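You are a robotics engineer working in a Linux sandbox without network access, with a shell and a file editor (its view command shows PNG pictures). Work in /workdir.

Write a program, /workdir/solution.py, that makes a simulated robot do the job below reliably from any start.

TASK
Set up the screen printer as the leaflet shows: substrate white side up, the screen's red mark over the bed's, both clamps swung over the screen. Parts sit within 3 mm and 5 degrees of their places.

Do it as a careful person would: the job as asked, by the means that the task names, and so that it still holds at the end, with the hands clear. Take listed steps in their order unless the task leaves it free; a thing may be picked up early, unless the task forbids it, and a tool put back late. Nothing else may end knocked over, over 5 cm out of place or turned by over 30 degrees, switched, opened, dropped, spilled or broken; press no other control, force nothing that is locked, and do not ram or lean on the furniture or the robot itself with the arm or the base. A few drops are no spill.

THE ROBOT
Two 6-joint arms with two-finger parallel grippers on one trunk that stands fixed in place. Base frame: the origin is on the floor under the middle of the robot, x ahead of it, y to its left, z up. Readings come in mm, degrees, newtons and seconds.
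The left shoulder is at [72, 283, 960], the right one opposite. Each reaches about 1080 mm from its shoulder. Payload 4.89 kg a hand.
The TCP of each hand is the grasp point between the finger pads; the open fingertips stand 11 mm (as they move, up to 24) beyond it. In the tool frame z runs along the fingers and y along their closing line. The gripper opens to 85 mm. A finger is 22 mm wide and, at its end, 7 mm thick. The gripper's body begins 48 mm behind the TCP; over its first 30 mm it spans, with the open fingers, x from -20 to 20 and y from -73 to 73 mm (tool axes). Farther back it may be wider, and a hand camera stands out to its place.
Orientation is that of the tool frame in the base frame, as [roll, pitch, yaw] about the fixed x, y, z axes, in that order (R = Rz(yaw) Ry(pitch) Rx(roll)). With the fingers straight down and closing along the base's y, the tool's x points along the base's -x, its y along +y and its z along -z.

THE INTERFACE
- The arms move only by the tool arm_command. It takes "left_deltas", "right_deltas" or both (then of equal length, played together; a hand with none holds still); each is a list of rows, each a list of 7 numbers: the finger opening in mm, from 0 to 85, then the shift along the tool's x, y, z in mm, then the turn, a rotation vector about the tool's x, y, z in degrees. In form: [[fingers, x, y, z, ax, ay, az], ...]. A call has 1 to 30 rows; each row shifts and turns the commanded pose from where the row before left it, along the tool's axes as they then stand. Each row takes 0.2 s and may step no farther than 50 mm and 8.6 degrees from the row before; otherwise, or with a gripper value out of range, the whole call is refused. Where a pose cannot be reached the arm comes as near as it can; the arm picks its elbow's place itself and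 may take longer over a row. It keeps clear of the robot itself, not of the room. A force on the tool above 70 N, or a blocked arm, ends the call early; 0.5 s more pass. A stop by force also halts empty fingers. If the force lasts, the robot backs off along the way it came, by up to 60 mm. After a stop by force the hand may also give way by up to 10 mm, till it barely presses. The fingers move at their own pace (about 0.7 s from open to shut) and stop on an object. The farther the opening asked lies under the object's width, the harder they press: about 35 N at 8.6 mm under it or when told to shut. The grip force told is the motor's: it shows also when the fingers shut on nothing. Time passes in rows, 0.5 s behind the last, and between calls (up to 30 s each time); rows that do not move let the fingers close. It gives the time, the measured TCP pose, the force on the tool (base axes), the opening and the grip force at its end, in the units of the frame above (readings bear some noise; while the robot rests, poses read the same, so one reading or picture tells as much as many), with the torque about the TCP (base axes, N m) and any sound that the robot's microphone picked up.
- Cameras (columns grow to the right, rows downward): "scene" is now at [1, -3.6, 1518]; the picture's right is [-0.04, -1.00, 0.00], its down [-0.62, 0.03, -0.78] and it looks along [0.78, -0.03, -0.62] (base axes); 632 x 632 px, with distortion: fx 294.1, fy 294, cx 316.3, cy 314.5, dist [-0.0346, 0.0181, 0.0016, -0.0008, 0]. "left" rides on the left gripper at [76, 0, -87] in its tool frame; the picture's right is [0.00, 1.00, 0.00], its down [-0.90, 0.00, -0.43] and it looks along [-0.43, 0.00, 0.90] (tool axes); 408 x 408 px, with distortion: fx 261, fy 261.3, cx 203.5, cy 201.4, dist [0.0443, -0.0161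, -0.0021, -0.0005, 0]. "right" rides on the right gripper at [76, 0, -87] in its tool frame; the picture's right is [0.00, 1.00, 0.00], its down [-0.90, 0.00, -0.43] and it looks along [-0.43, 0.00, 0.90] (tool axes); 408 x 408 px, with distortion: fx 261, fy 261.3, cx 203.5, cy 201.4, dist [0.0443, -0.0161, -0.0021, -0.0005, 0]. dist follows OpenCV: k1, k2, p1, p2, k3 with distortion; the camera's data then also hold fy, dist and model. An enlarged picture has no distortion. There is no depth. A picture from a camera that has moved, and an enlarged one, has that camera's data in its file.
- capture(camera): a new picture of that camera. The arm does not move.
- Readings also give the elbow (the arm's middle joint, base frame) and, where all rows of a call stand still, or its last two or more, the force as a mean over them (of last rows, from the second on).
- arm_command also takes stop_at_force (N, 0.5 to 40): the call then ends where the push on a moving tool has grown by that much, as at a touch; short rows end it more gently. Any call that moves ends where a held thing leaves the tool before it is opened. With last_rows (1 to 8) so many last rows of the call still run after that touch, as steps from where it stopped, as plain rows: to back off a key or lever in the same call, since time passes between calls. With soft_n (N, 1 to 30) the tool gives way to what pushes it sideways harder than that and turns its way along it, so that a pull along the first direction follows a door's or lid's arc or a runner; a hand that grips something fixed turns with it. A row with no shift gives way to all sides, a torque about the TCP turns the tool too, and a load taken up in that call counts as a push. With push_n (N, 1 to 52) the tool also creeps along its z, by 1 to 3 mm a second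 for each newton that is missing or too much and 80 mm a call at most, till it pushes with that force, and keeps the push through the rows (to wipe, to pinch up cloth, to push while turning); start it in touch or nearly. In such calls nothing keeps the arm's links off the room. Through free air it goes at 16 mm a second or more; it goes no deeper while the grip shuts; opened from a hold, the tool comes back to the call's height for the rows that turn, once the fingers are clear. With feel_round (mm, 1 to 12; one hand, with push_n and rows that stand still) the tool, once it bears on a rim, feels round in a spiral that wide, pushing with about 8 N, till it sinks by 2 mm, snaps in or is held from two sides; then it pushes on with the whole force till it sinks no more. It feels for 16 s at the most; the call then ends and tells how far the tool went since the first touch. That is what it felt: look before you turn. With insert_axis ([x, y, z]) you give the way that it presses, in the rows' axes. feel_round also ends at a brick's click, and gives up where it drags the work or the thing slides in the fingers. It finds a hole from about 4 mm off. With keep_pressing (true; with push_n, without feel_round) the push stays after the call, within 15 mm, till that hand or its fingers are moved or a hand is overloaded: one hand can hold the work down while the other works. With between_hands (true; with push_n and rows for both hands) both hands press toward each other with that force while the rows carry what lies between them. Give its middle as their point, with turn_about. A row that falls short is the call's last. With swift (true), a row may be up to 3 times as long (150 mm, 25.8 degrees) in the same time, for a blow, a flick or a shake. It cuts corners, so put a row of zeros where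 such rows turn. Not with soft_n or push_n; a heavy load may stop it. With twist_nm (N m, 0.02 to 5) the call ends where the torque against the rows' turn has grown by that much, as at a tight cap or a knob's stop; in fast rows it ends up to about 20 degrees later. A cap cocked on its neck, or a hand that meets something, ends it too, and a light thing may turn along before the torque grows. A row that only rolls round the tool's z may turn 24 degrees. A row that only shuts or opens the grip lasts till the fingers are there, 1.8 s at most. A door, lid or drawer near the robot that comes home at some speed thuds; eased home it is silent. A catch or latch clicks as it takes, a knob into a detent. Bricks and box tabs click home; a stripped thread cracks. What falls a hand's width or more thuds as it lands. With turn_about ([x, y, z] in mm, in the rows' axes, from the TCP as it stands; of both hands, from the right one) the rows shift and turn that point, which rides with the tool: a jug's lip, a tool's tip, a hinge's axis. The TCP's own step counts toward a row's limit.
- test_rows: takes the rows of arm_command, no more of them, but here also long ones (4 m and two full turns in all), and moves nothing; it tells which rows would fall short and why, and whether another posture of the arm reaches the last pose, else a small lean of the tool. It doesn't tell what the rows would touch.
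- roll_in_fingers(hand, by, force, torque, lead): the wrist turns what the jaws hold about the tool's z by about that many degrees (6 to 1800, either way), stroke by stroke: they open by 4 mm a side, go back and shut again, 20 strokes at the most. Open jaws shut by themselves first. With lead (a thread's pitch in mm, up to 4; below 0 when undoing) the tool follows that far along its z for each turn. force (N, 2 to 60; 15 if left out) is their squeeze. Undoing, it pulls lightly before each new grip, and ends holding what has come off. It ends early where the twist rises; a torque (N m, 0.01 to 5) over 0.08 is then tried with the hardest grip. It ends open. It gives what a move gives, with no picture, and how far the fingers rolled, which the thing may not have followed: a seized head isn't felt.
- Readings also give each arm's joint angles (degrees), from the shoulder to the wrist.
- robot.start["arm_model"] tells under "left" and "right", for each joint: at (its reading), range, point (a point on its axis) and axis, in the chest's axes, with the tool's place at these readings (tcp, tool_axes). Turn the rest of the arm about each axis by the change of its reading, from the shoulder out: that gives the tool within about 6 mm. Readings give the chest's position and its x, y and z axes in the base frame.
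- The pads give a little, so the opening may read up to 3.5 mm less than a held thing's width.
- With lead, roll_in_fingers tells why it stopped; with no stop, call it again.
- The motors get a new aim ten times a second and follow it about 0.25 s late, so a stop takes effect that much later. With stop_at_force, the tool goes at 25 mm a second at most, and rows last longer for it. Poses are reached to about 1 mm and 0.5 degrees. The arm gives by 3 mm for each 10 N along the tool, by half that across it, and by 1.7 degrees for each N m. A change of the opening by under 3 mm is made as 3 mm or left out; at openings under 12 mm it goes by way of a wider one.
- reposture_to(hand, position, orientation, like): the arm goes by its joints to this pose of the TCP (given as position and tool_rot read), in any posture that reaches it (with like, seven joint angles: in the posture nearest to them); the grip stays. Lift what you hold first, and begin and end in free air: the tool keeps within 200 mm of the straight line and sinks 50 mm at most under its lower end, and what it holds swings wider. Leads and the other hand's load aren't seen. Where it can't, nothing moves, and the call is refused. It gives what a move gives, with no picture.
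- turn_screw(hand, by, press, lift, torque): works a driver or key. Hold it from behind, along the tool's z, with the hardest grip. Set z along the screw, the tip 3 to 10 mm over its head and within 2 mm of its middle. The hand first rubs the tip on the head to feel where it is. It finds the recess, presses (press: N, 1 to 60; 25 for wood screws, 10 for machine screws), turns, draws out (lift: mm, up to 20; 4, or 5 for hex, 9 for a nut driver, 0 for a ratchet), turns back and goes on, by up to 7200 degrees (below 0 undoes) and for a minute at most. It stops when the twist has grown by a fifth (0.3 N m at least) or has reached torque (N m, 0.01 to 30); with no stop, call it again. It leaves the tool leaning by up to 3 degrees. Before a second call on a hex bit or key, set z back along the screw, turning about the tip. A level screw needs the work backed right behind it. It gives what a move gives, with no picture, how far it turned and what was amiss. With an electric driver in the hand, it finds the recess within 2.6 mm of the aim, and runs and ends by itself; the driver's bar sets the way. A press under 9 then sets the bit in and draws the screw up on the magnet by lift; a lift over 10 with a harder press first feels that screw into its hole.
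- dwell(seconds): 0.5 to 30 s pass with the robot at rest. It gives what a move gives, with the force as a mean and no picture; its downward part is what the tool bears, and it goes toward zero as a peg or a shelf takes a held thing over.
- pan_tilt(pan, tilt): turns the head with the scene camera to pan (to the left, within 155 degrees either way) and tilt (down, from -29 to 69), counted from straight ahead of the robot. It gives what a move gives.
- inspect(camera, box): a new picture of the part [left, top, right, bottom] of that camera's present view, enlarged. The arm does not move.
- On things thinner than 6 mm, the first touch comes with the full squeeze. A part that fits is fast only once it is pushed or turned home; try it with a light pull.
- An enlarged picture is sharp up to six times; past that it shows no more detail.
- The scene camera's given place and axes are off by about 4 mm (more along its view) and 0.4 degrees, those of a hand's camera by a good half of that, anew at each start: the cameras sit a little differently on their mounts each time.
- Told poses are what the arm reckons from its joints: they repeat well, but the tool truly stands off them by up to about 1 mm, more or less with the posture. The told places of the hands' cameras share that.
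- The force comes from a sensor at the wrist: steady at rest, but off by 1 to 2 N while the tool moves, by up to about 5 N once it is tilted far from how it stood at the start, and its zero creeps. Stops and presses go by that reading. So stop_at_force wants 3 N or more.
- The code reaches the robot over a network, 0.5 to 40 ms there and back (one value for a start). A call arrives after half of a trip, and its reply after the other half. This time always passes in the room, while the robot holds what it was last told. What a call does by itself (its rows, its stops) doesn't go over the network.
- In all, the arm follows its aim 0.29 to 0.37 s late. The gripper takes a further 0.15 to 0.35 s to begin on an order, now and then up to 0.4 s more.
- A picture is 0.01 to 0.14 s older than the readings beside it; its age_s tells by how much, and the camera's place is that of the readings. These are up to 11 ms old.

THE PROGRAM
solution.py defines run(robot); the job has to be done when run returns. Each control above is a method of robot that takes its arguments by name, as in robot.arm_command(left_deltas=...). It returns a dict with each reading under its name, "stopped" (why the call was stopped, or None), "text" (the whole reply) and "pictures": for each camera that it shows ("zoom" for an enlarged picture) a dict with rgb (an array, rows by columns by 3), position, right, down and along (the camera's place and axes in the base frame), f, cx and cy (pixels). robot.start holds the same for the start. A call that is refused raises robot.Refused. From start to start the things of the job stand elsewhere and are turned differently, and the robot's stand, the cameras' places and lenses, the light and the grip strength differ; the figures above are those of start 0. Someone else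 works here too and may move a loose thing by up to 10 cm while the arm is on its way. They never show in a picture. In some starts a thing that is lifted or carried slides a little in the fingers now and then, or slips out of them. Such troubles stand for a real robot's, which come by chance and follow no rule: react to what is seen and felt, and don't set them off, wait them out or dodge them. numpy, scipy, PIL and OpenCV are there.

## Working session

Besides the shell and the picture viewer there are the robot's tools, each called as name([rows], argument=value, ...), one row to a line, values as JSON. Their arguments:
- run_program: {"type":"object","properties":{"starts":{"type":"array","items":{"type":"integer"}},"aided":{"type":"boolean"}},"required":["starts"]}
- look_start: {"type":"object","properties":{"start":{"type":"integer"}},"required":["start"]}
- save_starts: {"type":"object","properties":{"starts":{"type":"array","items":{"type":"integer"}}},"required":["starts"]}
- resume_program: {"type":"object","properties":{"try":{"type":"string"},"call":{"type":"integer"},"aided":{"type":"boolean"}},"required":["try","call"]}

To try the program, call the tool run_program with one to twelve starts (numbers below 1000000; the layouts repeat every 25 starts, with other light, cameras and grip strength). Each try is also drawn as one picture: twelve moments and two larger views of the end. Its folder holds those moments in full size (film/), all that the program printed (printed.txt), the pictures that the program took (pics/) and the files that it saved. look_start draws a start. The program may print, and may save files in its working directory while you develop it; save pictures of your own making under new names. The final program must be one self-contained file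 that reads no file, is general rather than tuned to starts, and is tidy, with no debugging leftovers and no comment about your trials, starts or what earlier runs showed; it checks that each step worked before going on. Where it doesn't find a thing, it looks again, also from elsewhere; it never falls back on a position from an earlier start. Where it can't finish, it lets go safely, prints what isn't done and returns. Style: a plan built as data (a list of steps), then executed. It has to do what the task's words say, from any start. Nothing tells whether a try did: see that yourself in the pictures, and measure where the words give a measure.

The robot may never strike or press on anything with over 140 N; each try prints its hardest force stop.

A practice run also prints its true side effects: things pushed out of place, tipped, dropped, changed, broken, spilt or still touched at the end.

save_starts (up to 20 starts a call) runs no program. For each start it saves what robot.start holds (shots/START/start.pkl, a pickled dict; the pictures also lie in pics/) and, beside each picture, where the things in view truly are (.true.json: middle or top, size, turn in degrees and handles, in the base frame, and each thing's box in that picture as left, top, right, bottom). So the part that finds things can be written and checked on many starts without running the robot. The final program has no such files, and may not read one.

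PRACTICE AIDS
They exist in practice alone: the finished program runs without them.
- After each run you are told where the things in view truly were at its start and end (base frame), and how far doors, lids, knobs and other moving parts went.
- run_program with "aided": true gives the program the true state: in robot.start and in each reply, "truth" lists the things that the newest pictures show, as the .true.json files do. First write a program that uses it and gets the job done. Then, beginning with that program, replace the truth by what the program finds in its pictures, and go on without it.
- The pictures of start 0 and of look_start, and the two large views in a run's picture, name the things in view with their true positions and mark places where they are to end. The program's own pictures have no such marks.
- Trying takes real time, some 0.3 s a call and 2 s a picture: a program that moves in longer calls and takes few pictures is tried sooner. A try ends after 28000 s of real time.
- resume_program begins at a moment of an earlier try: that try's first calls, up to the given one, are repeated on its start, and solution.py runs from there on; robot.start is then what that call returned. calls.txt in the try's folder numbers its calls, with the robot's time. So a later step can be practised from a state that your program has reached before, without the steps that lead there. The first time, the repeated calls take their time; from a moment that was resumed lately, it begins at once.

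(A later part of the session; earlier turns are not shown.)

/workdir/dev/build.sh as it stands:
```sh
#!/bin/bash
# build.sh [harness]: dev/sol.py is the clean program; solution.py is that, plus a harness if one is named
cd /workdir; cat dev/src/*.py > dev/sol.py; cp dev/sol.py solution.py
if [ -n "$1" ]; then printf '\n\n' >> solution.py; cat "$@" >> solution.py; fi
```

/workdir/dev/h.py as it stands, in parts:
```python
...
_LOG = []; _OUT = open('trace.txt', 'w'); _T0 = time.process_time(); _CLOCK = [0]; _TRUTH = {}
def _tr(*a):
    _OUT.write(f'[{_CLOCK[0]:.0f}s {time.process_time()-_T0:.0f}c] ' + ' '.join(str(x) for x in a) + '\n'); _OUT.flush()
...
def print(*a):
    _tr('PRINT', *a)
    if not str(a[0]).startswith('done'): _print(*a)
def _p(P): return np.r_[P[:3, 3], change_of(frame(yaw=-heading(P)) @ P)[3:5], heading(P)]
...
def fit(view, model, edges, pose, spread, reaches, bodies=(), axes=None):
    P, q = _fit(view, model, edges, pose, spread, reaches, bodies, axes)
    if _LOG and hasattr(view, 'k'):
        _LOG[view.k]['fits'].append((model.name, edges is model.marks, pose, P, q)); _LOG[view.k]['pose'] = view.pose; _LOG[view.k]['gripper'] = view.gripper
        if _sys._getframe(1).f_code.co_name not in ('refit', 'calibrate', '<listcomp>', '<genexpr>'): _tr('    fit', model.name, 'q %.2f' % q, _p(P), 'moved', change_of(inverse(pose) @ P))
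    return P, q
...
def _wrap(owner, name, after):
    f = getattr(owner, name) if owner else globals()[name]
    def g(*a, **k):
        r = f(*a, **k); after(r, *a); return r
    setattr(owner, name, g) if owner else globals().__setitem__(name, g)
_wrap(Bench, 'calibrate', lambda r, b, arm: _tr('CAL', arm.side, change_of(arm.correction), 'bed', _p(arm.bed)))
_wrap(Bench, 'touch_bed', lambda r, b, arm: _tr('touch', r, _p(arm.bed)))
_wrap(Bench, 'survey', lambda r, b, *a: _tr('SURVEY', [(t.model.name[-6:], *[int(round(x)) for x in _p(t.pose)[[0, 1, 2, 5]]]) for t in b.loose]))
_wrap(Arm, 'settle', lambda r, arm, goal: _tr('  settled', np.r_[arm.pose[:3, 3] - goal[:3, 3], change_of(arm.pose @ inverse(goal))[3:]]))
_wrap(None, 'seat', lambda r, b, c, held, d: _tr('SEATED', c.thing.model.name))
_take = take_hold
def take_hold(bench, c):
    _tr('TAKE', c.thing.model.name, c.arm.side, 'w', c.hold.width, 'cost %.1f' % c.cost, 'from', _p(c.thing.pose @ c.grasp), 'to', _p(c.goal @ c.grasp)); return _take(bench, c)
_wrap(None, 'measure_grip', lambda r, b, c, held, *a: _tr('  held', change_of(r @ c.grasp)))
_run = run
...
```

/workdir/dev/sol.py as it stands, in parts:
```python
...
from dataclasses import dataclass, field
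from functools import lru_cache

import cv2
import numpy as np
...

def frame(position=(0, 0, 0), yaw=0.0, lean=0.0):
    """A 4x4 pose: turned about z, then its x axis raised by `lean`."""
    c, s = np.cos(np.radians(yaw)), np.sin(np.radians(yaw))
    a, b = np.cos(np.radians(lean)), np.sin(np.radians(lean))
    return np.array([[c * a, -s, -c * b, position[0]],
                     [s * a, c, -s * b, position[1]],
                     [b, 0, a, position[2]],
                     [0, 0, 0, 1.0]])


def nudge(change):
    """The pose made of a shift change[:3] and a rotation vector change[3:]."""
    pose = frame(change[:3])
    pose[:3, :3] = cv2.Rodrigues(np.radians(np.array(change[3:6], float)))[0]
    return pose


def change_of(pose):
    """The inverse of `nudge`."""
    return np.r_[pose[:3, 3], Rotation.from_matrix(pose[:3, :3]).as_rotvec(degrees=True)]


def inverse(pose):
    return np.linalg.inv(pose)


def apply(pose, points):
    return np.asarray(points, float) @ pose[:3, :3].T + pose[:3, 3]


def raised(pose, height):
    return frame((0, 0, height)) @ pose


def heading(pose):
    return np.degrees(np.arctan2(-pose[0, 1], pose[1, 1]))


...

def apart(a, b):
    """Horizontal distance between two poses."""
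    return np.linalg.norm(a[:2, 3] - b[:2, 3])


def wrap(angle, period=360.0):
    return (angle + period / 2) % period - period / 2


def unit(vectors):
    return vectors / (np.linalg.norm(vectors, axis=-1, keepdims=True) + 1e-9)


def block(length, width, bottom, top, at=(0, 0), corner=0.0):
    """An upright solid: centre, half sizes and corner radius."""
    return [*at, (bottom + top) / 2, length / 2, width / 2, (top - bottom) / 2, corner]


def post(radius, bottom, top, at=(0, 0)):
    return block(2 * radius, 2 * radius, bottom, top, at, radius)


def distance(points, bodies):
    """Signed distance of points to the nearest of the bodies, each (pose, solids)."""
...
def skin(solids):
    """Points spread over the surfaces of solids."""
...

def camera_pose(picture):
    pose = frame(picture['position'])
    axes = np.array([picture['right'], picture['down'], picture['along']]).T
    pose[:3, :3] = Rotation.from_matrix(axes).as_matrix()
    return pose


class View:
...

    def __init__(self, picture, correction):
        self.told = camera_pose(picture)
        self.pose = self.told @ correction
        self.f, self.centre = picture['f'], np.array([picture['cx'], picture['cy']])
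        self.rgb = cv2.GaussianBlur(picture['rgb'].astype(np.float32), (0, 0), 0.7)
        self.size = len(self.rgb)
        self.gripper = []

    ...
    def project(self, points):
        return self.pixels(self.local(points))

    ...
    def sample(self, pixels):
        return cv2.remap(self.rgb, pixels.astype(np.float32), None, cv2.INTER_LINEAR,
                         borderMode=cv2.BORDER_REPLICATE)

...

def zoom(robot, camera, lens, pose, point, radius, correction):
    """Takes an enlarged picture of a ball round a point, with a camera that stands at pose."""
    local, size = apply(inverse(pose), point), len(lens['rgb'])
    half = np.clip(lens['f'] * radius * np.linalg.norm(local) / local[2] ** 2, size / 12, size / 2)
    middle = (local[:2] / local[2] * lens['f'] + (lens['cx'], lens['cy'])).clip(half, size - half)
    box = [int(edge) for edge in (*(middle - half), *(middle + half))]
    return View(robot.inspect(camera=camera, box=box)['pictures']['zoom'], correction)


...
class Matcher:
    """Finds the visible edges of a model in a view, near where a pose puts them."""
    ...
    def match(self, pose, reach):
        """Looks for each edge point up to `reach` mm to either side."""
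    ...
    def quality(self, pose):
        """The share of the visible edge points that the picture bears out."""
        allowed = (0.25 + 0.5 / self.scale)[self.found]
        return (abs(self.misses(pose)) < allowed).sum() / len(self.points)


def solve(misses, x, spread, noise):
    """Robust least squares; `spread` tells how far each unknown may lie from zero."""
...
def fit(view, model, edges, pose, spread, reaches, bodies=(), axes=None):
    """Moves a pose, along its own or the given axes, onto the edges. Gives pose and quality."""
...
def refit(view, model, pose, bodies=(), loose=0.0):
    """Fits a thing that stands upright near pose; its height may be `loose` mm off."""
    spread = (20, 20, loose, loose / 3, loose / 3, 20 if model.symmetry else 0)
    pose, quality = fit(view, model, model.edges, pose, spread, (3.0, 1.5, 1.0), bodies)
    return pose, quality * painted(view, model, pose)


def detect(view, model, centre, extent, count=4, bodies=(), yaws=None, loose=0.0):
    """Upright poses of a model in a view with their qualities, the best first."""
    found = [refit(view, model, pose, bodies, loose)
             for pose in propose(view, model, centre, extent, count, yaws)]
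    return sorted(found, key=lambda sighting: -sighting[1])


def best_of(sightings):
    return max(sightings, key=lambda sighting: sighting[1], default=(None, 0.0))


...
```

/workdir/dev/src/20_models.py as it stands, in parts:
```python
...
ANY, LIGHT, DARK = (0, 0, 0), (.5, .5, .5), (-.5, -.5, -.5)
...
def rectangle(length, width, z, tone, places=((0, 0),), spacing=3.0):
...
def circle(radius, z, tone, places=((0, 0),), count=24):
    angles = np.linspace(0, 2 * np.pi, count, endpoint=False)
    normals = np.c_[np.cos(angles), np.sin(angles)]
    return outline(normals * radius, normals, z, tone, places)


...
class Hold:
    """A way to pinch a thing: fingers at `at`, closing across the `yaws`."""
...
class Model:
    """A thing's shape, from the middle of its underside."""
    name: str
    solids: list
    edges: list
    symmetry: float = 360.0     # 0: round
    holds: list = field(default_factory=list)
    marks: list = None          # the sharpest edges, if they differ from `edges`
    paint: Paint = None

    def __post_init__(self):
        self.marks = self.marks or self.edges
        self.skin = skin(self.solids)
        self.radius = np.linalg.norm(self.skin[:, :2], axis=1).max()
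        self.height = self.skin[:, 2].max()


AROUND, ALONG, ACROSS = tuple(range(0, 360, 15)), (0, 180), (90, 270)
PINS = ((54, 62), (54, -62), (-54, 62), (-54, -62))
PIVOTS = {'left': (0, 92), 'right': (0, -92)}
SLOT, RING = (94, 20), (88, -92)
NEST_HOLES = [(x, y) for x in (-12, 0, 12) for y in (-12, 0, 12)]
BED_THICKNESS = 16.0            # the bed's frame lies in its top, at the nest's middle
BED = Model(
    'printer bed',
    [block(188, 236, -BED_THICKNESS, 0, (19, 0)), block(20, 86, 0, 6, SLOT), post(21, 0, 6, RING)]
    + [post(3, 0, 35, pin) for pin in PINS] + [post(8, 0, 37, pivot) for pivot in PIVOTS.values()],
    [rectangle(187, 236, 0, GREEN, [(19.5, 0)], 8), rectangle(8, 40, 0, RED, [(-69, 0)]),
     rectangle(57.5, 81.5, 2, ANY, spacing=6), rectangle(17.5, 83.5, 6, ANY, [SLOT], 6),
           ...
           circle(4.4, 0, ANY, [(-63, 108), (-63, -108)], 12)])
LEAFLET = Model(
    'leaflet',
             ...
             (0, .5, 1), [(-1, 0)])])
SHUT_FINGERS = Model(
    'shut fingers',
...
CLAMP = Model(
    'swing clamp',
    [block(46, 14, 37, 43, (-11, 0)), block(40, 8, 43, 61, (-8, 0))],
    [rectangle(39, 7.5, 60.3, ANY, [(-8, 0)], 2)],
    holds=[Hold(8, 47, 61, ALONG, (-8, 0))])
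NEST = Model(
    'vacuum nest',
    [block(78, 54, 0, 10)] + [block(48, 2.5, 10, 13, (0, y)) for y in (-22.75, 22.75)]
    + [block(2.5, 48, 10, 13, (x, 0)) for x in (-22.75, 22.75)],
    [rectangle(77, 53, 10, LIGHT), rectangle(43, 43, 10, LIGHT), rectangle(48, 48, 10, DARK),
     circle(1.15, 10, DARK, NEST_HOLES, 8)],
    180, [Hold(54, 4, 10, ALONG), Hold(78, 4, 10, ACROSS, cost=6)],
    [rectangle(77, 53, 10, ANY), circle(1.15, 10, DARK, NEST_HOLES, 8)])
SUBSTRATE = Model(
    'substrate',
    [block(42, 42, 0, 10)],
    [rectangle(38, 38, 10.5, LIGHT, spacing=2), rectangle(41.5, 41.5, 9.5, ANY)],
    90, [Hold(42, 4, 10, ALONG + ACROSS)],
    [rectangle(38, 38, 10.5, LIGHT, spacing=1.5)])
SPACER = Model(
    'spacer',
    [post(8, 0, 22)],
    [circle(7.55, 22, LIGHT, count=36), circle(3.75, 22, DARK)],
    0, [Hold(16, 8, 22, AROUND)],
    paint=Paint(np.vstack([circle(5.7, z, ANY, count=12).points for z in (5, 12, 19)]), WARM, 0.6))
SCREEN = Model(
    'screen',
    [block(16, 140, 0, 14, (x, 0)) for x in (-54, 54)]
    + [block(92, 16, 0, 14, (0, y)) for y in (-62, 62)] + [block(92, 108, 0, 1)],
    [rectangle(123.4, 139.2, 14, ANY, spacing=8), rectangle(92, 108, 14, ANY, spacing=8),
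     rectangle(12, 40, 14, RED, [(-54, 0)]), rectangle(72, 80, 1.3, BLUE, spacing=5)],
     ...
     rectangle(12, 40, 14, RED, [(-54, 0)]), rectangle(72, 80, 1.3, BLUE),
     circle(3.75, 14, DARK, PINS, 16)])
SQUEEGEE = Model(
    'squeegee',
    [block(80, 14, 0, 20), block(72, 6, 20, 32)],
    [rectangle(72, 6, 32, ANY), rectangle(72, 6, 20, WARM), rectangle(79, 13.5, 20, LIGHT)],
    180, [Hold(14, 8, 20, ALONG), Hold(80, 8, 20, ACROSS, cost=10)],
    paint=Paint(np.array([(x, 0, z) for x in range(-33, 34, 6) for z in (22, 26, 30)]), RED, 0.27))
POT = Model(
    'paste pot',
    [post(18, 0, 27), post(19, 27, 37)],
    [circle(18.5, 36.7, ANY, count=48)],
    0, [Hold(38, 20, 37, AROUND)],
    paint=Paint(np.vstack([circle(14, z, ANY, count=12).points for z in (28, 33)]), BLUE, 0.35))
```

```bash
cd /workdir && mkdir -p dev/src_v1 && cp dev/src/*.py dev/src_v1/ && python - <<'E'
import re
def sub(path, old, new, count=1):
    s=open(path).read(); assert old in s, (path, old); open(path,'w').write(s.replace(old,new,count))
g='dev/src/10_geometry.py'
sub(g,'''from functools import lru_cache
''','''from functools import lru_cache
from itertools import chain, islice, product
''')
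sub(g,'''def frame(position''','''UP = np.array([0.0, 0.0, 1.0])


def frame(position''')
sub(g,'''def heading(pose):''','''def drawn_back(hand, height):
    """A hand lifted as steeply as it can be without a shift along its closing line."""
    return frame(height * unit(UP - hand[2, 1] * hand[:3, 1])) @ hand


def heading(pose):''')
sub(g,'''def apart(a, b):''','''def twist(a, b):
    """The angle between two poses."""
    return np.linalg.norm(change_of(inverse(a) @ b)[3:])


def apart(a, b):''')
sub(g,'''def unit(vectors):''','''def dot(a, b):
    return (a * b).sum(-1)


def unit(vectors):''')
m='dev/src/20_models.py'
sub(m,'''        self.height = self.skin[:, 2].max()
''','''        self.height = self.skin[:, 2].max()
        self.middle = UP * self.height / 2
''')
sub(m,'''LEAFLET = Model(''','''TABLE = Model('table', [block(900, 1200, -30, 0)], [])
LEAFLET = Model(''')
v='dev/src/30_vision.py'
sub(v,'''    def __init__(self, picture, correction):
        self.told = camera_pose(picture)
        self.pose = self.told @ correction
''','''    def __init__(self, picture, pose):
        self.pose = pose
''')
sub(v,'pose, point, radius, correction):','pose, point, radius):')
sub(v,"['zoom'], correction)","['zoom'], pose)")
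sub(v,'allowed = (0.25 + 0.5 / self.scale)[self.found]','allowed = (0.25 + 0.5 / self.scale).clip(BEVEL)[self.found]')
sub(v,'''def camera_pose(picture):''','''BEVEL = 0.55                    # a bevelled edge may show this far from its model


def camera_pose(picture):''')
E
cat > dev/src/35_tumbled.py <<'E'

# ------------------------------------------- parts that lie any which way

DIRECTIONS = np.arange(0, 180, 15)


@lru_cache(maxsize=None)
def ridges(model):
    """Points on all edges of a model: place, direction, both faces' normals, and sharpness."""
    rows, axes, spacing = [], np.eye(3), model.radius / 6
    for solid in model.solids:
        centre, half = np.array(solid[:3]), np.array(solid[3:6])
        if solid[6]:
            for angle in np.arange(0, 360, 15):
                left, out, right = (frame(yaw=angle + k)[:3, 0] for k in (-7.5, 0, 7.5))
                rim = centre + half * out
                rows += [(rim + half * end, np.cross(UP, out), out, end, 1) for end in (UP, -UP)]
                rows += [(rim + half * UP * k, UP, left, right, 0)
                         for k in np.linspace(-0.8, 0.8, int(half[2] / 2))]
            continue
        for i, first, second in product(range(3), (-1, 1), (-1, 1)):
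            along, a, b = axes[i], first * axes[i - 1], second * axes[i - 2]
            count = int(2 * half[i] / spacing)
            rows += [(centre + half * (a + b + along * ((2 * k + 1) / count - 1)), along, a, b, 1)
                     for k in range(count)]
    outside = [(frame(), model.solids)]
    rows = [row for row in rows
            if min(distance(row[0] + np.array([row[2] - row[3] / 4, row[3] - row[2] / 4]), outside)) > 0.4]
    for edge in model.prints:
        rows += [(point, np.cross(UP, normal), UP, UP, 1)
                 for point, normal in zip(edge.points[::3], edge.normals[::3])]
    return [np.array(column, np.float32) for column in zip(*rows)]


class EdgeMap:
    """How far each pixel of a view lies from the next edge, for each direction of edges."""

    def __init__(self, view):
        logs = cv2.GaussianBlur(np.log(view.rgb + 12), (0, 0), 1.0)
        gy, gx = np.gradient(logs, axis=(0, 1))
        channel = (gx ** 2 + gy ** 2).argmax(2)[..., None]
        gx, gy = (1000 * np.take_along_axis(g, channel, 2)[..., 0] for g in (gx, gy))
        edges = cv2.Canny(gx.astype(np.int16), gy.astype(np.int16), 18, 36, L2gradient=True) > 0
        runs = np.degrees(np.arctan2(gy, gx)) + 90
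        self.view, self.gaps = view, np.stack([
            cv2.distanceTransform(np.uint8(~edges | (abs(wrap(runs - way, 180)) > 16)), cv2.DIST_L2, 3)
            for way in DIRECTIONS])

    def support(self, model, poses, slack):
        """For each pose, how many of its edge points are borne out, and how many should show."""
        points, ways, first, second, sharp = ridges(model)
        local = (inverse(self.view.pose) @ poses).astype(np.float32)
        x, y, z = np.moveaxis(local[:, :3, :3] @ points.T + local[:, :3, 3:], 1, 0)
        dx, dy, dz = np.moveaxis(local[:, :3, :3] @ ways.T, 1, 0)
        eye = -np.einsum('nij,ni->nj', local[:, :3, :3], local[:, :3, 3])
        a, b = (eye @ normals.T > dot(points, normals) for normals in (first, second))
        dx, dy = dx - dz * x / z, dy - dz * y / z
        shown = np.where(sharp, a | b, a ^ b) * np.hypot(dx, dy).clip(max=1)
        way = np.rint(np.degrees(np.arctan2(dy, dx)) / 15).astype(int) % len(DIRECTIONS)
        column, row = (np.rint(k / z * self.view.f + centre).astype(int).clip(0, self.view.size - 1)
                       for k, centre in zip((x, y), self.view.centre))
        gap = self.gaps[way, row, column] * z / self.view.f
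        return dot(shown, 1 / (1 + (gap / slack) ** 2)), shown.sum(1)


def jolted(model, poses, spread, random):
    """Poses shifted and turned at random about the model's middle, along the base's axes."""
    change = random.normal(size=(len(poses), 6)) * spread * random.uniform(0.2, 1, (len(poses), 1))
    turn = Rotation.from_rotvec(change[:, 3:], degrees=True).as_matrix()
    moved = poses.copy()
    moved[:, :3, :3] = turn @ poses[:, :3, :3]
    moved[:, :3, 3] += change[:, :3] + (poses - moved)[:, :3, :3] @ model.middle
    return moved


def climb(views, model, poses, freedom, coarse):
    """Lets guesses wander onto the edges in all views; gives the best one and its quality."""
    maps, random = [EdgeMap(view) for view in views], np.random.default_rng(0)

    def merit(guesses, slack):
        found, shown = sum(np.array(edges.support(model, guesses, slack)) for edges in maps)
        return found - 0.4 * shown, found / shown

    count = 400
    for slack in np.geomspace(coarse, 0.6, 30):
        poses = poses[np.argsort(-merit(poses, slack)[0])[:count]]
        spread = slack * np.array(freedom) * np.repeat([1, 60 / model.radius], 3)
        tries = np.concatenate([poses] + [jolted(model, poses, spread, random) for _ in range(10)])
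        best = merit(tries, slack)[0].reshape(11, -1).argmax(0)
        poses = tries.reshape(11, -1, 4, 4)[best, np.arange(len(poses))]
        count = int(count * 0.93)
    merits, qualities = merit(poses, 0.8)
    return poses[merits.argmax()], qualities[merits.argmax()]


def resting(model, axes, tip):
    """The pose of a part over the origin when it lies tipped about the y of `axes`."""
    turned = frame(lean=tip) @ inverse(axes)
    x, _, z = apply(turned, model.skin).T
    return frame((-(x.min() + x.max()) / 2, 0, -z.min())) @ turned


def find_tumbled(views, model, foot, eye, floors):
    """The pose of a part that the eye sees in front of `foot`, however it lies."""
    random, count = np.random.default_rng(0), 12000
    turns = np.array([resting(model, frame(yaw=yaw), tip) for yaw, tip in model.rests])
    poses = turns[random.integers(len(turns), size=count)]
    middles = poses[:, :3, :3] @ model.middle + poses[:, :3, 3]
    propped = random.random(count) < 0.5
    heights = random.choice(floors, count) + middles[:, 2] + propped * random.uniform(0, 25, count)
    spots = foot + (eye - foot) * (heights / (eye - foot)[2])[:, None]
    spots[:, :2] += random.normal(size=(count, 2)) * (3 + model.radius / 8)
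    tilts = random.normal(size=(count, 3)) * (14, 14, 0) * propped[:, None]
    spins = random.uniform(0, 360, (count, 1)) * UP
    turned = Rotation.from_rotvec(tilts, degrees=True) * Rotation.from_rotvec(spins, degrees=True)
    poses[:, :3, :3] = turned.as_matrix() @ poses[:, :3, :3]
    poses[:, :3, 3] = spots - poses[:, :3, :3] @ model.middle
    pose, quality = climb(views, model, poses, np.ones(6), 1.5 + model.radius / 20)
    if not model.symmetry:
        pose = pose @ frame(yaw=np.degrees(np.arctan2(pose[2, 1], pose[2, 0])))
    return pose, quality

E
cat > dev/src/40_arm.py <<'E'

# ---------------------------------------------------------------- the arms

# A hand's frame lies at the TCP, with z up along the gripper and x away from its camera.
TOOL_AXES = np.diag([-1.0, 1.0, -1.0, 1.0])
HAND_SOLIDS = [block(44, 150, 46, 100), post(42, 95, 242), post(62, 180, 300),
               block(42, 42, 78, 120, (-84, 0)), block(30, 44, 90, 142, (48, 0))]
UPPER_ARM, FOREARM, WRIST_LINK, WRIST_OFFSET, WRIST_TO_TCP = 425, 392, 100, 134, 242
WIDE_OPEN, ROWS_PER_CALL = 85.0, 30
MOTOR_STEP = np.array([1, 1, 1, 0.5, 0.5, 0.5])


class Trouble(Exception):
    """Something did not go as planned."""


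def hand_pose(position, angles):
    pose = frame(position)
    pose[:3, :3] = Rotation.from_euler('xyz', angles, degrees=True).as_matrix()
    return pose @ TOOL_AXES


def tip_length(opening):
    return np.interp(opening, (16, 28, 42, 55, 70, 85), (24.4, 23.8, 22.2, 20, 16.4, 11))


def fingers(opening):
    tip = -tip_length(opening)
    return [block(length, width, tip + bottom, tip + top, (0, side * (opening / 2 + middle)))
            for length, width, bottom, top, middle in
            ((22, 7, 0, 10, 3.5), (22, 13, 10, 38, 6.5), (40, 32, 38, 62, 14))
            for side in (-1, 1)]


@lru_cache(maxsize=None)
def tip_skin(opening):
    return skin(fingers(opening)[:2])


@lru_cache(maxsize=None)
def gripper_skin(opening):
    return skin(fingers(opening) + HAND_SOLIDS)


class Arm:
    """One arm with its gripper and camera. All poses are those of the hand's frame."""

    def __init__(self, robot, side):
        self.robot, self.side, self.sign = robot, side, 1 if side == 'left' else -1
        self.reading = robot.start
        self.base = self.reading['chest position'] + np.dot(
            self.reading['arm_model'][side]['point'][0], self.reading['chest axes'])
        self.rest = frame(self.base + (340, 100 * self.sign, 120))
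        self.lens = robot.start['pictures'][side]
        self.mount = inverse(self.pose) @ camera_pose(self.lens)
        self.opening = WIDE_OPEN    # as last asked for
        self.bed = None             # the bed, as this arm's own readings place it

    def read(self, name):
        return self.reading[f'{self.side}_{name}']

    @property
    def pose(self):
        return hand_pose(self.read('position'), self.read('tool_rot'))

    @property
    def parked(self):
        return apart(self.pose, self.rest) < 20

    def holds(self, width):
        return self.opening < width and -4.5 < self.read('opening') - width < 2.5

    def posture(self, poses):
        """Elbow's bend (0: out of reach), wrist's roll, arm's bearing, forearm over the TCP."""
        x, y, z, tcp = np.moveaxis(poses[..., :3, :], -1, 0)
        wrist = tcp + WRIST_TO_TCP * z - self.base
        ahead, aside = wrist[..., 0], wrist[..., 1]
        bearing = np.arctan2(aside, ahead) + self.sign * np.arcsin(
            np.minimum(1.0, WRIST_OFFSET / np.hypot(ahead, aside)))
        out = np.stack([np.cos(bearing), np.sin(bearing), 0 * bearing], -1)
        link = unit(z[..., 2:] * out - dot(z, out)[..., None] * UP)
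        joint = wrist - WRIST_LINK * link
        span = dot(joint, out) ** 2 + joint[..., 2] ** 2
        cosine = (span - UPPER_ARM ** 2 - FOREARM ** 2) / (2 * UPPER_ARM * FOREARM)
        bend, roll = np.arccos(np.clip(cosine, -1, 1)), np.arctan2(-dot(link, y), dot(link, x))
        return *np.degrees([bend, roll, bearing]), (joint + self.base - tcp)[..., 2]

    def strain(self, poses):
        """How awkward poses are for the arm; infinite if they cannot well be reached."""
        bend, roll, _, height = self.posture(poses)
        able = (22 < bend) & (bend < 150) & (abs(roll) < 167) & (height > 105)
        return np.where(able, np.maximum(0, 45 - bend) * 0.4 + abs(roll) * 0.01, np.inf)

    def path(self, start, goal, step=30.0, turn=7.0):
        """Poses on the straight way to goal, rolling the way that the wrist allows."""
        ends = []
        for pose in (start, goal):
            _, roll, bearing, _ = self.posture(pose)
            yaw = roll + bearing + wrap(heading(pose) - roll - bearing)
            ends.append(np.r_[pose[:3, 3], change_of(frame(yaw=-yaw) @ pose)[3:], yaw])
        change = ends[1] - ends[0]
        count = max(np.linalg.norm(change[:3]) / step,
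                    (np.linalg.norm(change[3:6]) + abs(change[6])) / turn)
        return [frame(x[:3], x[6]) @ nudge((0, 0, 0, *x[3:6]))
                for x in np.linspace(*ends, int(count) + 2)[1:]]

    def play(self, rows, **options):
        """Plays rows of shift and turn; tells whether they ended at an awaited touch."""
        rows = [[float(value) for value in (self.opening, *row)] for row in rows]
        for first in range(0, len(rows), ROWS_PER_CALL):
            self.reading = self.robot.arm_command(
                **{f'{self.side}_deltas': rows[first:first + ROWS_PER_CALL]}, **options)
            stopped = self.reading['stopped']
            if stopped and ('as was asked' in stopped or 'feel_round' in options):
                return True
            if stopped:
                raise Trouble(stopped)
        return False

    def follow(self, poses, **options):
        tools = [pose @ TOOL_AXES for pose in (self.pose, *poses, poses[-1])]
        return self.play([change_of(inverse(a) @ b) for a, b in zip(tools, tools[1:])], **options)

    def move(self, goal, step=30.0, **options):
        """Goes to the pose nearest to goal that lies whole motor steps from the present one."""
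        here, tool = np.r_[self.read('position'), self.read('tool_rot')], goal @ TOOL_AXES
        angles = Rotation.from_matrix(tool[:3, :3]).as_euler('xyz', degrees=True)
        change = np.r_[tool[:3, 3] - here[:3], wrap(angles - here[3:])]
        there = here + np.round(change / MOTOR_STEP) * MOTOR_STEP
        return self.follow(self.path(self.pose, hand_pose(there[:3], there[3:]), step), **options)

    def feel(self, goal, force=5.0, step=1.5):
        """Moves slowly to goal; tells whether it touched something first."""
        return self.move(goal, step, stop_at_force=force)

    def ease(self, goal):
        """Moves to goal through what should be free air."""
        if self.feel(goal, 8.0, 5.0):
            raise Trouble('the hand met something on its way')

    def settle(self, goal):
        """Comes down onto goal in short steps, each taking up what the last one missed."""
        for height in (4, 2, 0):
            if self.feel(raised(goal, height), 8.0, 3.0):
                return

    def feel_round(self, width):
        """Lets the held thing search for its hole, pressing straight down."""
        down = -(self.pose @ TOOL_AXES)[2, :3]
        self.play([np.zeros(6)] * 2, push_n=8.0, feel_round=width, insert_axis=down.tolist())

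    def set_fingers(self, opening):
        self.opening = float(np.clip(opening, 0, WIDE_OPEN))
        self.play([np.zeros(6)] * 2)

    def look(self, point, radius):
        """An enlarged picture from the hand's camera of what lies round a point."""
        view = zoom(self.robot, self.side, self.lens, self.pose @ self.mount, point, radius)
        view.gripper = [(self.pose, fingers(round(self.read('opening'))))]
        return view

E
cat > dev/src/50_bench.py <<'E'

# --------------------------------------------------------------- the bench

WORK_HEIGHT = 750               # where the search for the bed begins
HEAD_TURNS = ((0, 42), (18, 42), (-18, 42), (0, 33), (0, 52))
HANDY = np.array([650, 0])      # where both arms work with ease
HOVER = 105                     # a hand first looks from this far above where it grips
SURE = 0.6                      # from this quality on, a fit counts as a sighting
CELL = 2.0                      # of the map of the table top
PARTS = {NEST: 1, SUBSTRATE: 1, SPACER: 4, SCREEN: 1, SQUEEGEE: 1, POT: 1}


@dataclass(eq=False)
class Thing:
    model: Model
    pose: np.ndarray
    tumbled: bool = False       # whether it may lie otherwise than upright on the table

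    @property
    def middle(self):
        return apply(self.pose, self.model.middle)


def bodies(things):
    return [(thing.pose, thing.model.solids) for thing in things]


def clearance(points, things, enough=12.0, headroom=0.0):
    """The gap between points and things, but for what lies `headroom` below all points."""
    gap, floor = enough, points[:, 2].min() - headroom
    for thing in things:
        local = apply(inverse(thing.pose), points)
        near = (np.linalg.norm(local[:, :2], axis=1) < thing.model.radius + enough) & (
            local[:, 2] < thing.model.height + enough)
        if near.any():
            solids = [s for s in thing.model.solids
                      if thing.tumbled or thing.pose[2, 3] + s[2] + s[5] > floor]
            gap = min(gap, distance(points[near], [(thing.pose, solids)]).min())
    return gap


class Bench:
    """What is known of the table top, and how the arms get about over it."""

    def __init__(self, robot):
        self.robot = robot
        self.arms = [Arm(robot, side) for side in ('left', 'right')]
        self.lens = self.head = None        # the head's camera and its pose
        self.bed = self.table = None
        self.fixed, self.clamps, self.placed, self.loose = [], {}, {}, []
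        self.cells = self.map = None        # points of the table top, and their log colours
        self.last_map = {}                  # for each model, the last map that showed all of it
        self.tried = []                     # the grips tried so far: arm and hand

    def others(self, thing=None):
        things = chain(self.fixed, self.clamps.values(), self.placed.values(), self.loose)
        return [other for other in things if other is not thing]

    # Getting about

    def passable(self, arm, stations, load=(), gap=4.0):
        points = np.vstack([gripper_skin(round(arm.opening)), *load])
        way = [pose for a, b in zip(stations, stations[1:]) for pose in arm.path(a, b, 15, 6)]
        return all(arm.posture(pose)[0] > 15 for pose in way) and all(
            clearance(apply(pose, points), self.others(), gap + 1, gap) > gap for pose in way)

    def travel(self, arm, goal, load=()):
        """Moves by the first clear way; `load` holds the skin of a carried thing."""
        for other in self.arms:
            if other is not arm:
                self.park(other)
        start = arm.pose
        for rise in (0, 40):
            top = max(start[2, 3], goal[2, 3]) + rise
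            first, last = (frame((*-80 * unit(pose[:2, 3] - arm.base[:2]), top - pose[2, 3])) @ pose
                           for pose in (start, goal))
            for vias in ([], [first], [last], [first, last]):
                stations = [start, *vias, goal]
                if self.passable(arm, stations, load):
                    arm.follow([pose for a, b in zip(stations, stations[1:])
                                for pose in arm.path(a, b, 25 if load else 40)])
                    return
        raise Trouble('there is no clear way for the arm')

    def park(self, arm):
        if not arm.parked:
            clear = frame((*-60 * unit(arm.pose[:2, 3] - arm.base[:2]), 60)) @ arm.pose
            arm.follow(arm.path(arm.pose, clear, 40) + arm.path(clear, arm.rest, 45))

    def arm_for(self, point):
        return min(self.arms, key=lambda arm: np.linalg.norm(arm.base - point))

    def viewpoints(self, arm, point, height):
        """Takes the hand to one pose after another from which it points at a spot."""
        bearing = np.degrees(np.arctan2(*(point - arm.base)[1::-1]))
        for roll in (0, 90, -90, 45, -45, 135, -135):
            for lean in range(0, 50, 5):
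                stand = frame(point, bearing, lean) @ frame((0, 0, height), roll)
                if arm.strain(stand) < 6 and clearance(
                        apply(stand, gripper_skin(WIDE_OPEN)), self.others()) > 8:
                    arm.opening = WIDE_OPEN
                    self.travel(arm, stand)
                    yield stand
                    break

    # Finding the printer

    def head_view(self, point, radius):
        for arm in self.arms:
            self.park(arm)
        return zoom(self.robot, 'scene', self.lens, self.head, point, radius)

    def find_printer(self):
        """Finds the bed and the leaflet, and sets all three cameras true against the bed."""
        view, seen = self.find_bed()
        self.stand_printer(view, seen)
        for arm in self.arms:
            self.calibrate(arm)
        left, right = (arm.bed for arm in self.arms)
        bed = left @ nudge(change_of(inverse(left) @ right) / 2)
        matcher, change = Matcher(view, BED, BED.edges, seen), np.zeros(6)
        matcher.match(seen, 1.5)
        for noise in (5, 2, 0.5, 0.5):
            change = solve(lambda x: matcher.misses(bed, view.pose @ nudge(x)), change,
                           (3, 3, 0, 0.5, 0.5, 0.5), noise)
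        self.head = view.pose = view.pose @ nudge(change)
        self.stand_printer(view, bed)

    def find_bed(self):
        for pan, tilt in HEAD_TURNS:
            self.robot.pan_tilt(pan=pan, tilt=tilt)
            self.lens = self.robot.capture(camera='scene')['pictures']['scene']
            self.head = camera_pose(self.lens)
            along, eye = self.head[:3, 2], self.head[:3, 3]
            middle = eye + along * (WORK_HEIGHT - eye[2]) / along[2]
            view = self.head_view(middle, 440)
            for rise in (0, 25, -25):
                for pose, quality in detect(view, BED, middle + rise * UP, (200, 250), 2,
                                            yaws=np.arange(-32, 33, 4.0), loose=10):
                    if quality > 0.42:
                        return view, refit(view, BED, frame(pose[:3, 3], heading(pose)))[0]
        raise Trouble('the printer bed was not found')

    def stand_printer(self, view, bed):
        """Notes the bed and all that goes with it: table, clamps and leaflet."""
        self.bed, self.table = bed, frame(bed[:3, 3] - BED_THICKNESS * UP, heading(bed))
        self.clamps = {side: Thing(CLAMP, bed @ frame((*at, 0))) for side, at in PIVOTS.items()}
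        self.cells = apply(self.table, np.mgrid[-330:330:CELL, -420:420:CELL, :1].T[0])
        sightings = detect(view, LEAFLET, apply(self.table, (250, 0, 0)), (125, 250), 3,
                           yaws=np.arange(-30, 31, 1.0))
        self.fixed = [Thing(BED, bed), Thing(TABLE, self.table)] + [
            Thing(LEAFLET, pose @ frame((-7, 0, 0))) for pose, q in sightings[:1] if q > 0.4]

    def calibrate(self, arm):
        """Finds the hand camera's true seat and the bed together, from three sides and a touch."""
        matchers, middle, clamps = [], self.bed[:3, 3], bodies(self.clamps.values())
        for _ in self.viewpoints(arm, middle, 125):
            view = arm.look(middle, 140)
            pose, quality = best_of(
                fit(view, BED, BED.marks, rough, (4, 4, 4, 1, 1, 1), (3, 2, 1, 0.6), clamps)
                for rise in range(-24, 25, 8)
                for rough, _ in detect(view, BED, middle + rise * UP, (35, 35), 1, clamps,
                                       [heading(self.bed)], loose=4))
            if quality > SURE:
                matchers.append(Matcher(view, BED, BED.marks, pose, clamps))
                matchers[-1].match(pose, 0.6)
            if len(matchers) == 3:
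                break
        else:
            raise Trouble(f'the {arm.side} hand camera did not find the bed')

        def adjust(bed, height_spread):
            def misses(x):
                return np.concatenate([m.misses(bed @ nudge(x[6:]), m.view.pose @ nudge(x[:6]))
                                       for m in matchers])
            x, spread = np.zeros(12), (3, 3, 3, .5, .5, .5, 20, 20, height_spread, .1, .1, 3)
            for noise in (3, 1, 0.3, 0.15, 0.15):
                x = solve(misses, x, spread, noise)
            return nudge(x[:6]), bed @ nudge(x[6:])

        _, bed = adjust(self.bed, 20)
        correction, arm.bed = adjust(raised(bed, self.touch(arm, apply(bed, (-52, 0, 0)))), 0.15)
        arm.mount = arm.mount @ correction

    def touch(self, arm, spot):
        """Touches a level spot with shut fingers; gives how much higher it is than thought."""
        for stand in self.viewpoints(arm, spot, HOVER):
            tips = apply(stand, tip_skin(0))
            lowest = tips[tips[:, 2] < tips[:, 2].min() + 0.1].mean(0)
            down = frame(spot - lowest) @ stand
            arm.opening = 0.0
            arm.move(raised(down, 30), 15.0)
            arm.ease(raised(down, 10))
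            felt = arm.feel(raised(down, -8), 4.0)
            error = apply(arm.pose, tip_skin(0))[:, 2].min() - spot[2]
            arm.move(raised(down, HOVER))
            if felt:
                return error
        raise Trouble('the bed was not felt where it was seen')

    # Finding the parts

    def missing(self, model):
        return PARTS[model] - sum(thing.model is model for thing in self.others())

    def admit(self, model, pose, tumbled=False):
        """Takes a sighting for a loose part, if it lies where one could."""
        x, y, _ = apply(inverse(self.bed), pose[:3, 3])
        core = apply(pose, model.middle + 0.7 * (model.skin - model.middle))
        if self.missing(model) and abs(x) < 330 and abs(y) < 420 and clearance(
                core, self.others()) > -tumbled:
            self.loose.append(Thing(model, pose, tumbled))

    def survey(self):
        """Finds the parts that stand on the table, with the head's camera."""
        middles = [apply(self.table, (10, y, 0)) for y in (165, -165)]
        views = [self.head_view(middle, 240) for middle in middles]
        self.loose = [thing for thing in self.loose if not thing.tumbled and any(
            refit(view, thing.model, thing.pose, bodies(self.others(thing)))[1] > SURE
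            for view in views)]
        found = [(quality, model, pose) for model in PARTS if self.missing(model)
                 for view, middle in zip(views, middles)
                 for pose, quality in detect(view, model, middle, (280, 210), 4 * PARTS[model] + 4)]
        for quality, model, pose in sorted(found, key=lambda sighting: -sighting[0]):
            if quality > SURE:
                self.admit(model, pose)
        whole = self.head_view(self.table[:3, 3], 480)
        self.map = np.log(whole.sample(whole.project(self.cells)) + 12)
        self.last_map.update({model: self.map for model in PARTS if not self.missing(model)})

    def bare(self):
        """Which cells of the map show nothing but table."""
        colours = cv2.medianBlur(self.map, 5)
        near = np.linalg.norm(self.cells - self.table[:3, 3], axis=2) < 220
        change = colours - np.median(colours[near], axis=0)
        shade = change.mean(2)
        return (abs(shade) < 0.5) & (abs(change - shade[..., None]).max(2) < 0.09)

    def free_places(self, thing):
        """Poses on the bare table where a thing can be set down."""
        room = CELL * cv2.distanceTransform(np.pad(np.uint8(self.bare()), 1), cv2.DIST_L2, 3)
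        room, spots = room[1:-1:15, 1:-1:15].ravel(), self.cells[::15, ::15].reshape(-1, 3)
        radius = thing.model.radius
        merit = room.clip(max=radius + 35) - 0.08 * np.linalg.norm(spots[:, :2] - HANDY, axis=1)
        best = [spots[i] for i in np.argsort(-merit) if room[i] > 0.6 * radius + 14][:20]
        places = (frame(spot, yaw) for spot in best for yaw in range(0, 360, 30))
        return [place for place in places if clearance(
            apply(raised(place, 1), thing.model.skin), self.others(thing)) > 10]

    def changes(self, model):
        """Where something has turned up since all parts of a kind were last seen."""
        change = cv2.GaussianBlur(self.map - self.last_map.get(model, self.map), (0, 0), 1.0)
        changed = np.uint8(abs(change - np.median(change, axis=(0, 1))).max(2) > 0.2)
        changed = cv2.morphologyEx(changed, cv2.MORPH_CLOSE, np.ones((5, 5), np.uint8))
        count, labels = cv2.connectedComponents(changed)
        bare = self.bare()
        blobs = [self.cells[(labels == label) & ~bare] for label in range(1, count)]
        blobs = [blob for blob in blobs if len(blob) * CELL ** 2 > model.radius ** 2]
        return [blob.mean(0) for blob in sorted(blobs, key=len, reverse=True)]

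    def search(self, model):
        """Looks for missing parts with a hand's camera: where the table changed, then all over."""
        eye = self.head[:3, 3]
        for foot in self.changes(model):
            spot = foot + (eye - foot) * 20 / (eye - foot)[2]
            arm = self.arm_for(spot)
            views = [arm.look(spot, 1.3 * model.radius + 35)
                     for _ in islice(self.viewpoints(arm, spot, 120), 2)]
            if len(views) == 2:
                pose, quality = find_tumbled(views, model, foot, eye, (0, BED_THICKNESS))
                if quality > TUMBLED_SURE:
                    self.admit(model, pose, tumbled=True)
            if not self.missing(model):
                return
        for y, x in product((250, 85, -85, -250), (-130, 130)):
            spot = apply(self.table, (x, y, 0))
            arm = self.arm_for(spot)
            for _ in islice(self.viewpoints(arm, spot, 200), 1):
                for pose, quality in detect(arm.look(spot, 200), model, spot, (140, 130), 6):
                    if quality > SURE:
                        self.admit(model, pose)
            if not self.missing(model):
                return

E
cat > dev/src/60_planner.py <<'E'

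# ------------------------------------------------------- choosing the grip

LEANS = (0, 8, -8, 15, -15, 22, -22, 29, -29, 36, -36)
RIGHTING_LEANS = (36, 28, -54, -62)     # a quarter turn leads from one pair to the other
TIP_GAP = 2.5                           # the least room under the fingertips


@dataclass
class Grip:
    cost: float
    width: float
    opening: float              # of the fingers, before and after
    grasp: np.ndarray           # the hand, in the thing's frame
    rest: np.ndarray            # the thing, in the frame of the place where it is set down


@dataclass
class Carry:
    """One arm takes a thing by a grip and brings it to a goal."""
    cost: float
    arm: Arm
    thing: Thing
    grip: Grip
    goal: np.ndarray
    held: np.ndarray = None     # the thing, in the hand's frame


@lru_cache(maxsize=None)
def pinch(width, low, top, lean):
    """A leaning hand with its fingertips at `low` and what bears of its pads over the origin."""
    pad = apply(frame(lean=lean), [(x, 0, z - tip_length(width))
                                   for x in range(-11, 12, 2) for z in range(38)])
    lift = low - pad[:, 2].min()
    return frame((-pad[pad[:, 2] + lift <= top, 0].mean(), 0, lift), lean=lean)


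def level_grips(hold, axes, rest):
    """Grips that leave a thing lying as it does; `axes` has its y along the closing line."""
    for lean, shift, room in product(LEANS, (0, 3, -3, 6, -6), (14, 7)):
        grasp = axes @ frame((shift, 0, 0)) @ pinch(hold.width, hold.low, hold.top, lean)
        cost = hold.cost + 0.25 * abs(lean) + 0.3 * shift ** 2 + (14 - room)
        yield Grip(cost, hold.width, min(hold.width + room, WIDE_OPEN), grasp, rest)


def righting_grips(model, hold, axes, tip):
    """Grips that turn a tipped thing a quarter toward upright, or else only move it."""
    lying = resting(model, axes, tip)
    length, _, height = np.ptp(apply(lying, model.skin), axis=0)
    low = max(TIP_GAP, height - 28)
    for lean, room in product(RIGHTING_LEANS, (14, 7)):
        after = wrap(tip - np.copysign(90, lean))
        if abs(after) < abs(tip):
            rest = resting(model, axes, after)
            hand = rest @ inverse(lying) @ pinch(hold.width, low, height, lean)
            hand = raised(hand, max(0, TIP_GAP - apply(hand, tip_skin(hold.width))[:, 2].min()))
            yield Grip(hold.cost + 14 - room, hold.width, min(hold.width + room, WIDE_OPEN),
                       inverse(rest) @ hand, rest)
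    if length < WIDE_OPEN - 4:
        yield from level_grips(Hold(length, low, height, ACROSS, cost=60),
                               inverse(lying) @ frame(yaw=90), lying)


def grips(thing):
    model = thing.model
    for hold in model.holds:
        for yaw in hold.yaws:
            axes = frame((*hold.at, 0), yaw)
            x, y, z = (thing.pose @ axes)[2, :3]
            tip = 90 * round(np.degrees(np.arctan2(x, z)) / 90)
            if tip == 0 and abs(y) < 0.6:
                yield from level_grips(hold, axes, frame())
            elif abs(y) < (0.6 if model.symmetry else 0.1):
                yield from righting_grips(model, hold, axes, tip)


def cramp(hand, grip, things):
    """How cramped it is to grip or let go at a pose; infinite if too much so."""
    points = np.vstack([gripper_skin(grip.opening), tip_skin(grip.width)])
    gap = clearance(apply(hand, points), things)
    return 0.12 * (12 - gap) ** 2 if gap > 1.5 else np.inf


def effort(arm, hands):
    return np.maximum(arm.strain(hands), arm.strain(raised(hands, HOVER)))


def plan_carry(bench, thing, places, allowed=lambda arm, grip: True):
    """The easiest way for one arm to bring a thing to one of the places, or None."""
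    things, known, best, least = bench.others(thing), {}, None, np.inf

    def cramped(hand, grip):
        key = (*hand.round(2).flat, grip.opening)
        if key not in known:
            known[key] = cramp(hand, grip, things)
        return known[key]

    for grip, arm in product(sorted(grips(thing), key=lambda grip: grip.cost), bench.arms):
        if grip.cost >= least or not places:
            break
        start, goals = thing.pose @ grip.grasp, np.array(places) @ grip.rest
        repeats = sum(other is arm and apart(hand, start) < 12 and twist(hand, start) < 35
                      for other, hand in bench.tried)
        ends = effort(arm, goals @ grip.grasp)
        cost = grip.cost + effort(arm, start) + 15 * repeats
        if cost + ends.min() < least and allowed(arm, grip):
            cost += cramped(start, grip)
            for k in np.argsort(ends):
                if cost + ends[k] >= least:
                    break
                total = cost + ends[k] + cramped(goals[k] @ grip.grasp, grip)
                if total < least:
                    best, least = Carry(total, arm, thing, grip, goals[k]), total
    return best


def cheapest(carries):
    return min(filter(None, carries), key=lambda carry: carry.cost, default=None)

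E
cat > dev/src/70_handling.py <<'E'

# ---------------------------------------------------------- handling things

SQUEEZE = 9.0                   # the fingers are told to shut this much under a thing's width
LIKELY = 0.42                   # the least quality of a close look at a thing that is expected
TUMBLED_SURE = 0.45
CARRY_HEIGHT = 55               # over the table: clear of any loose part


def sight(bench, arm, thing):
    """Looks at a thing with the hand's camera; if it is about there, sets its pose by that."""
    model, others = thing.model, bodies(bench.others(thing))
    view = arm.look(thing.middle, model.radius + 22)
    if thing.tumbled:
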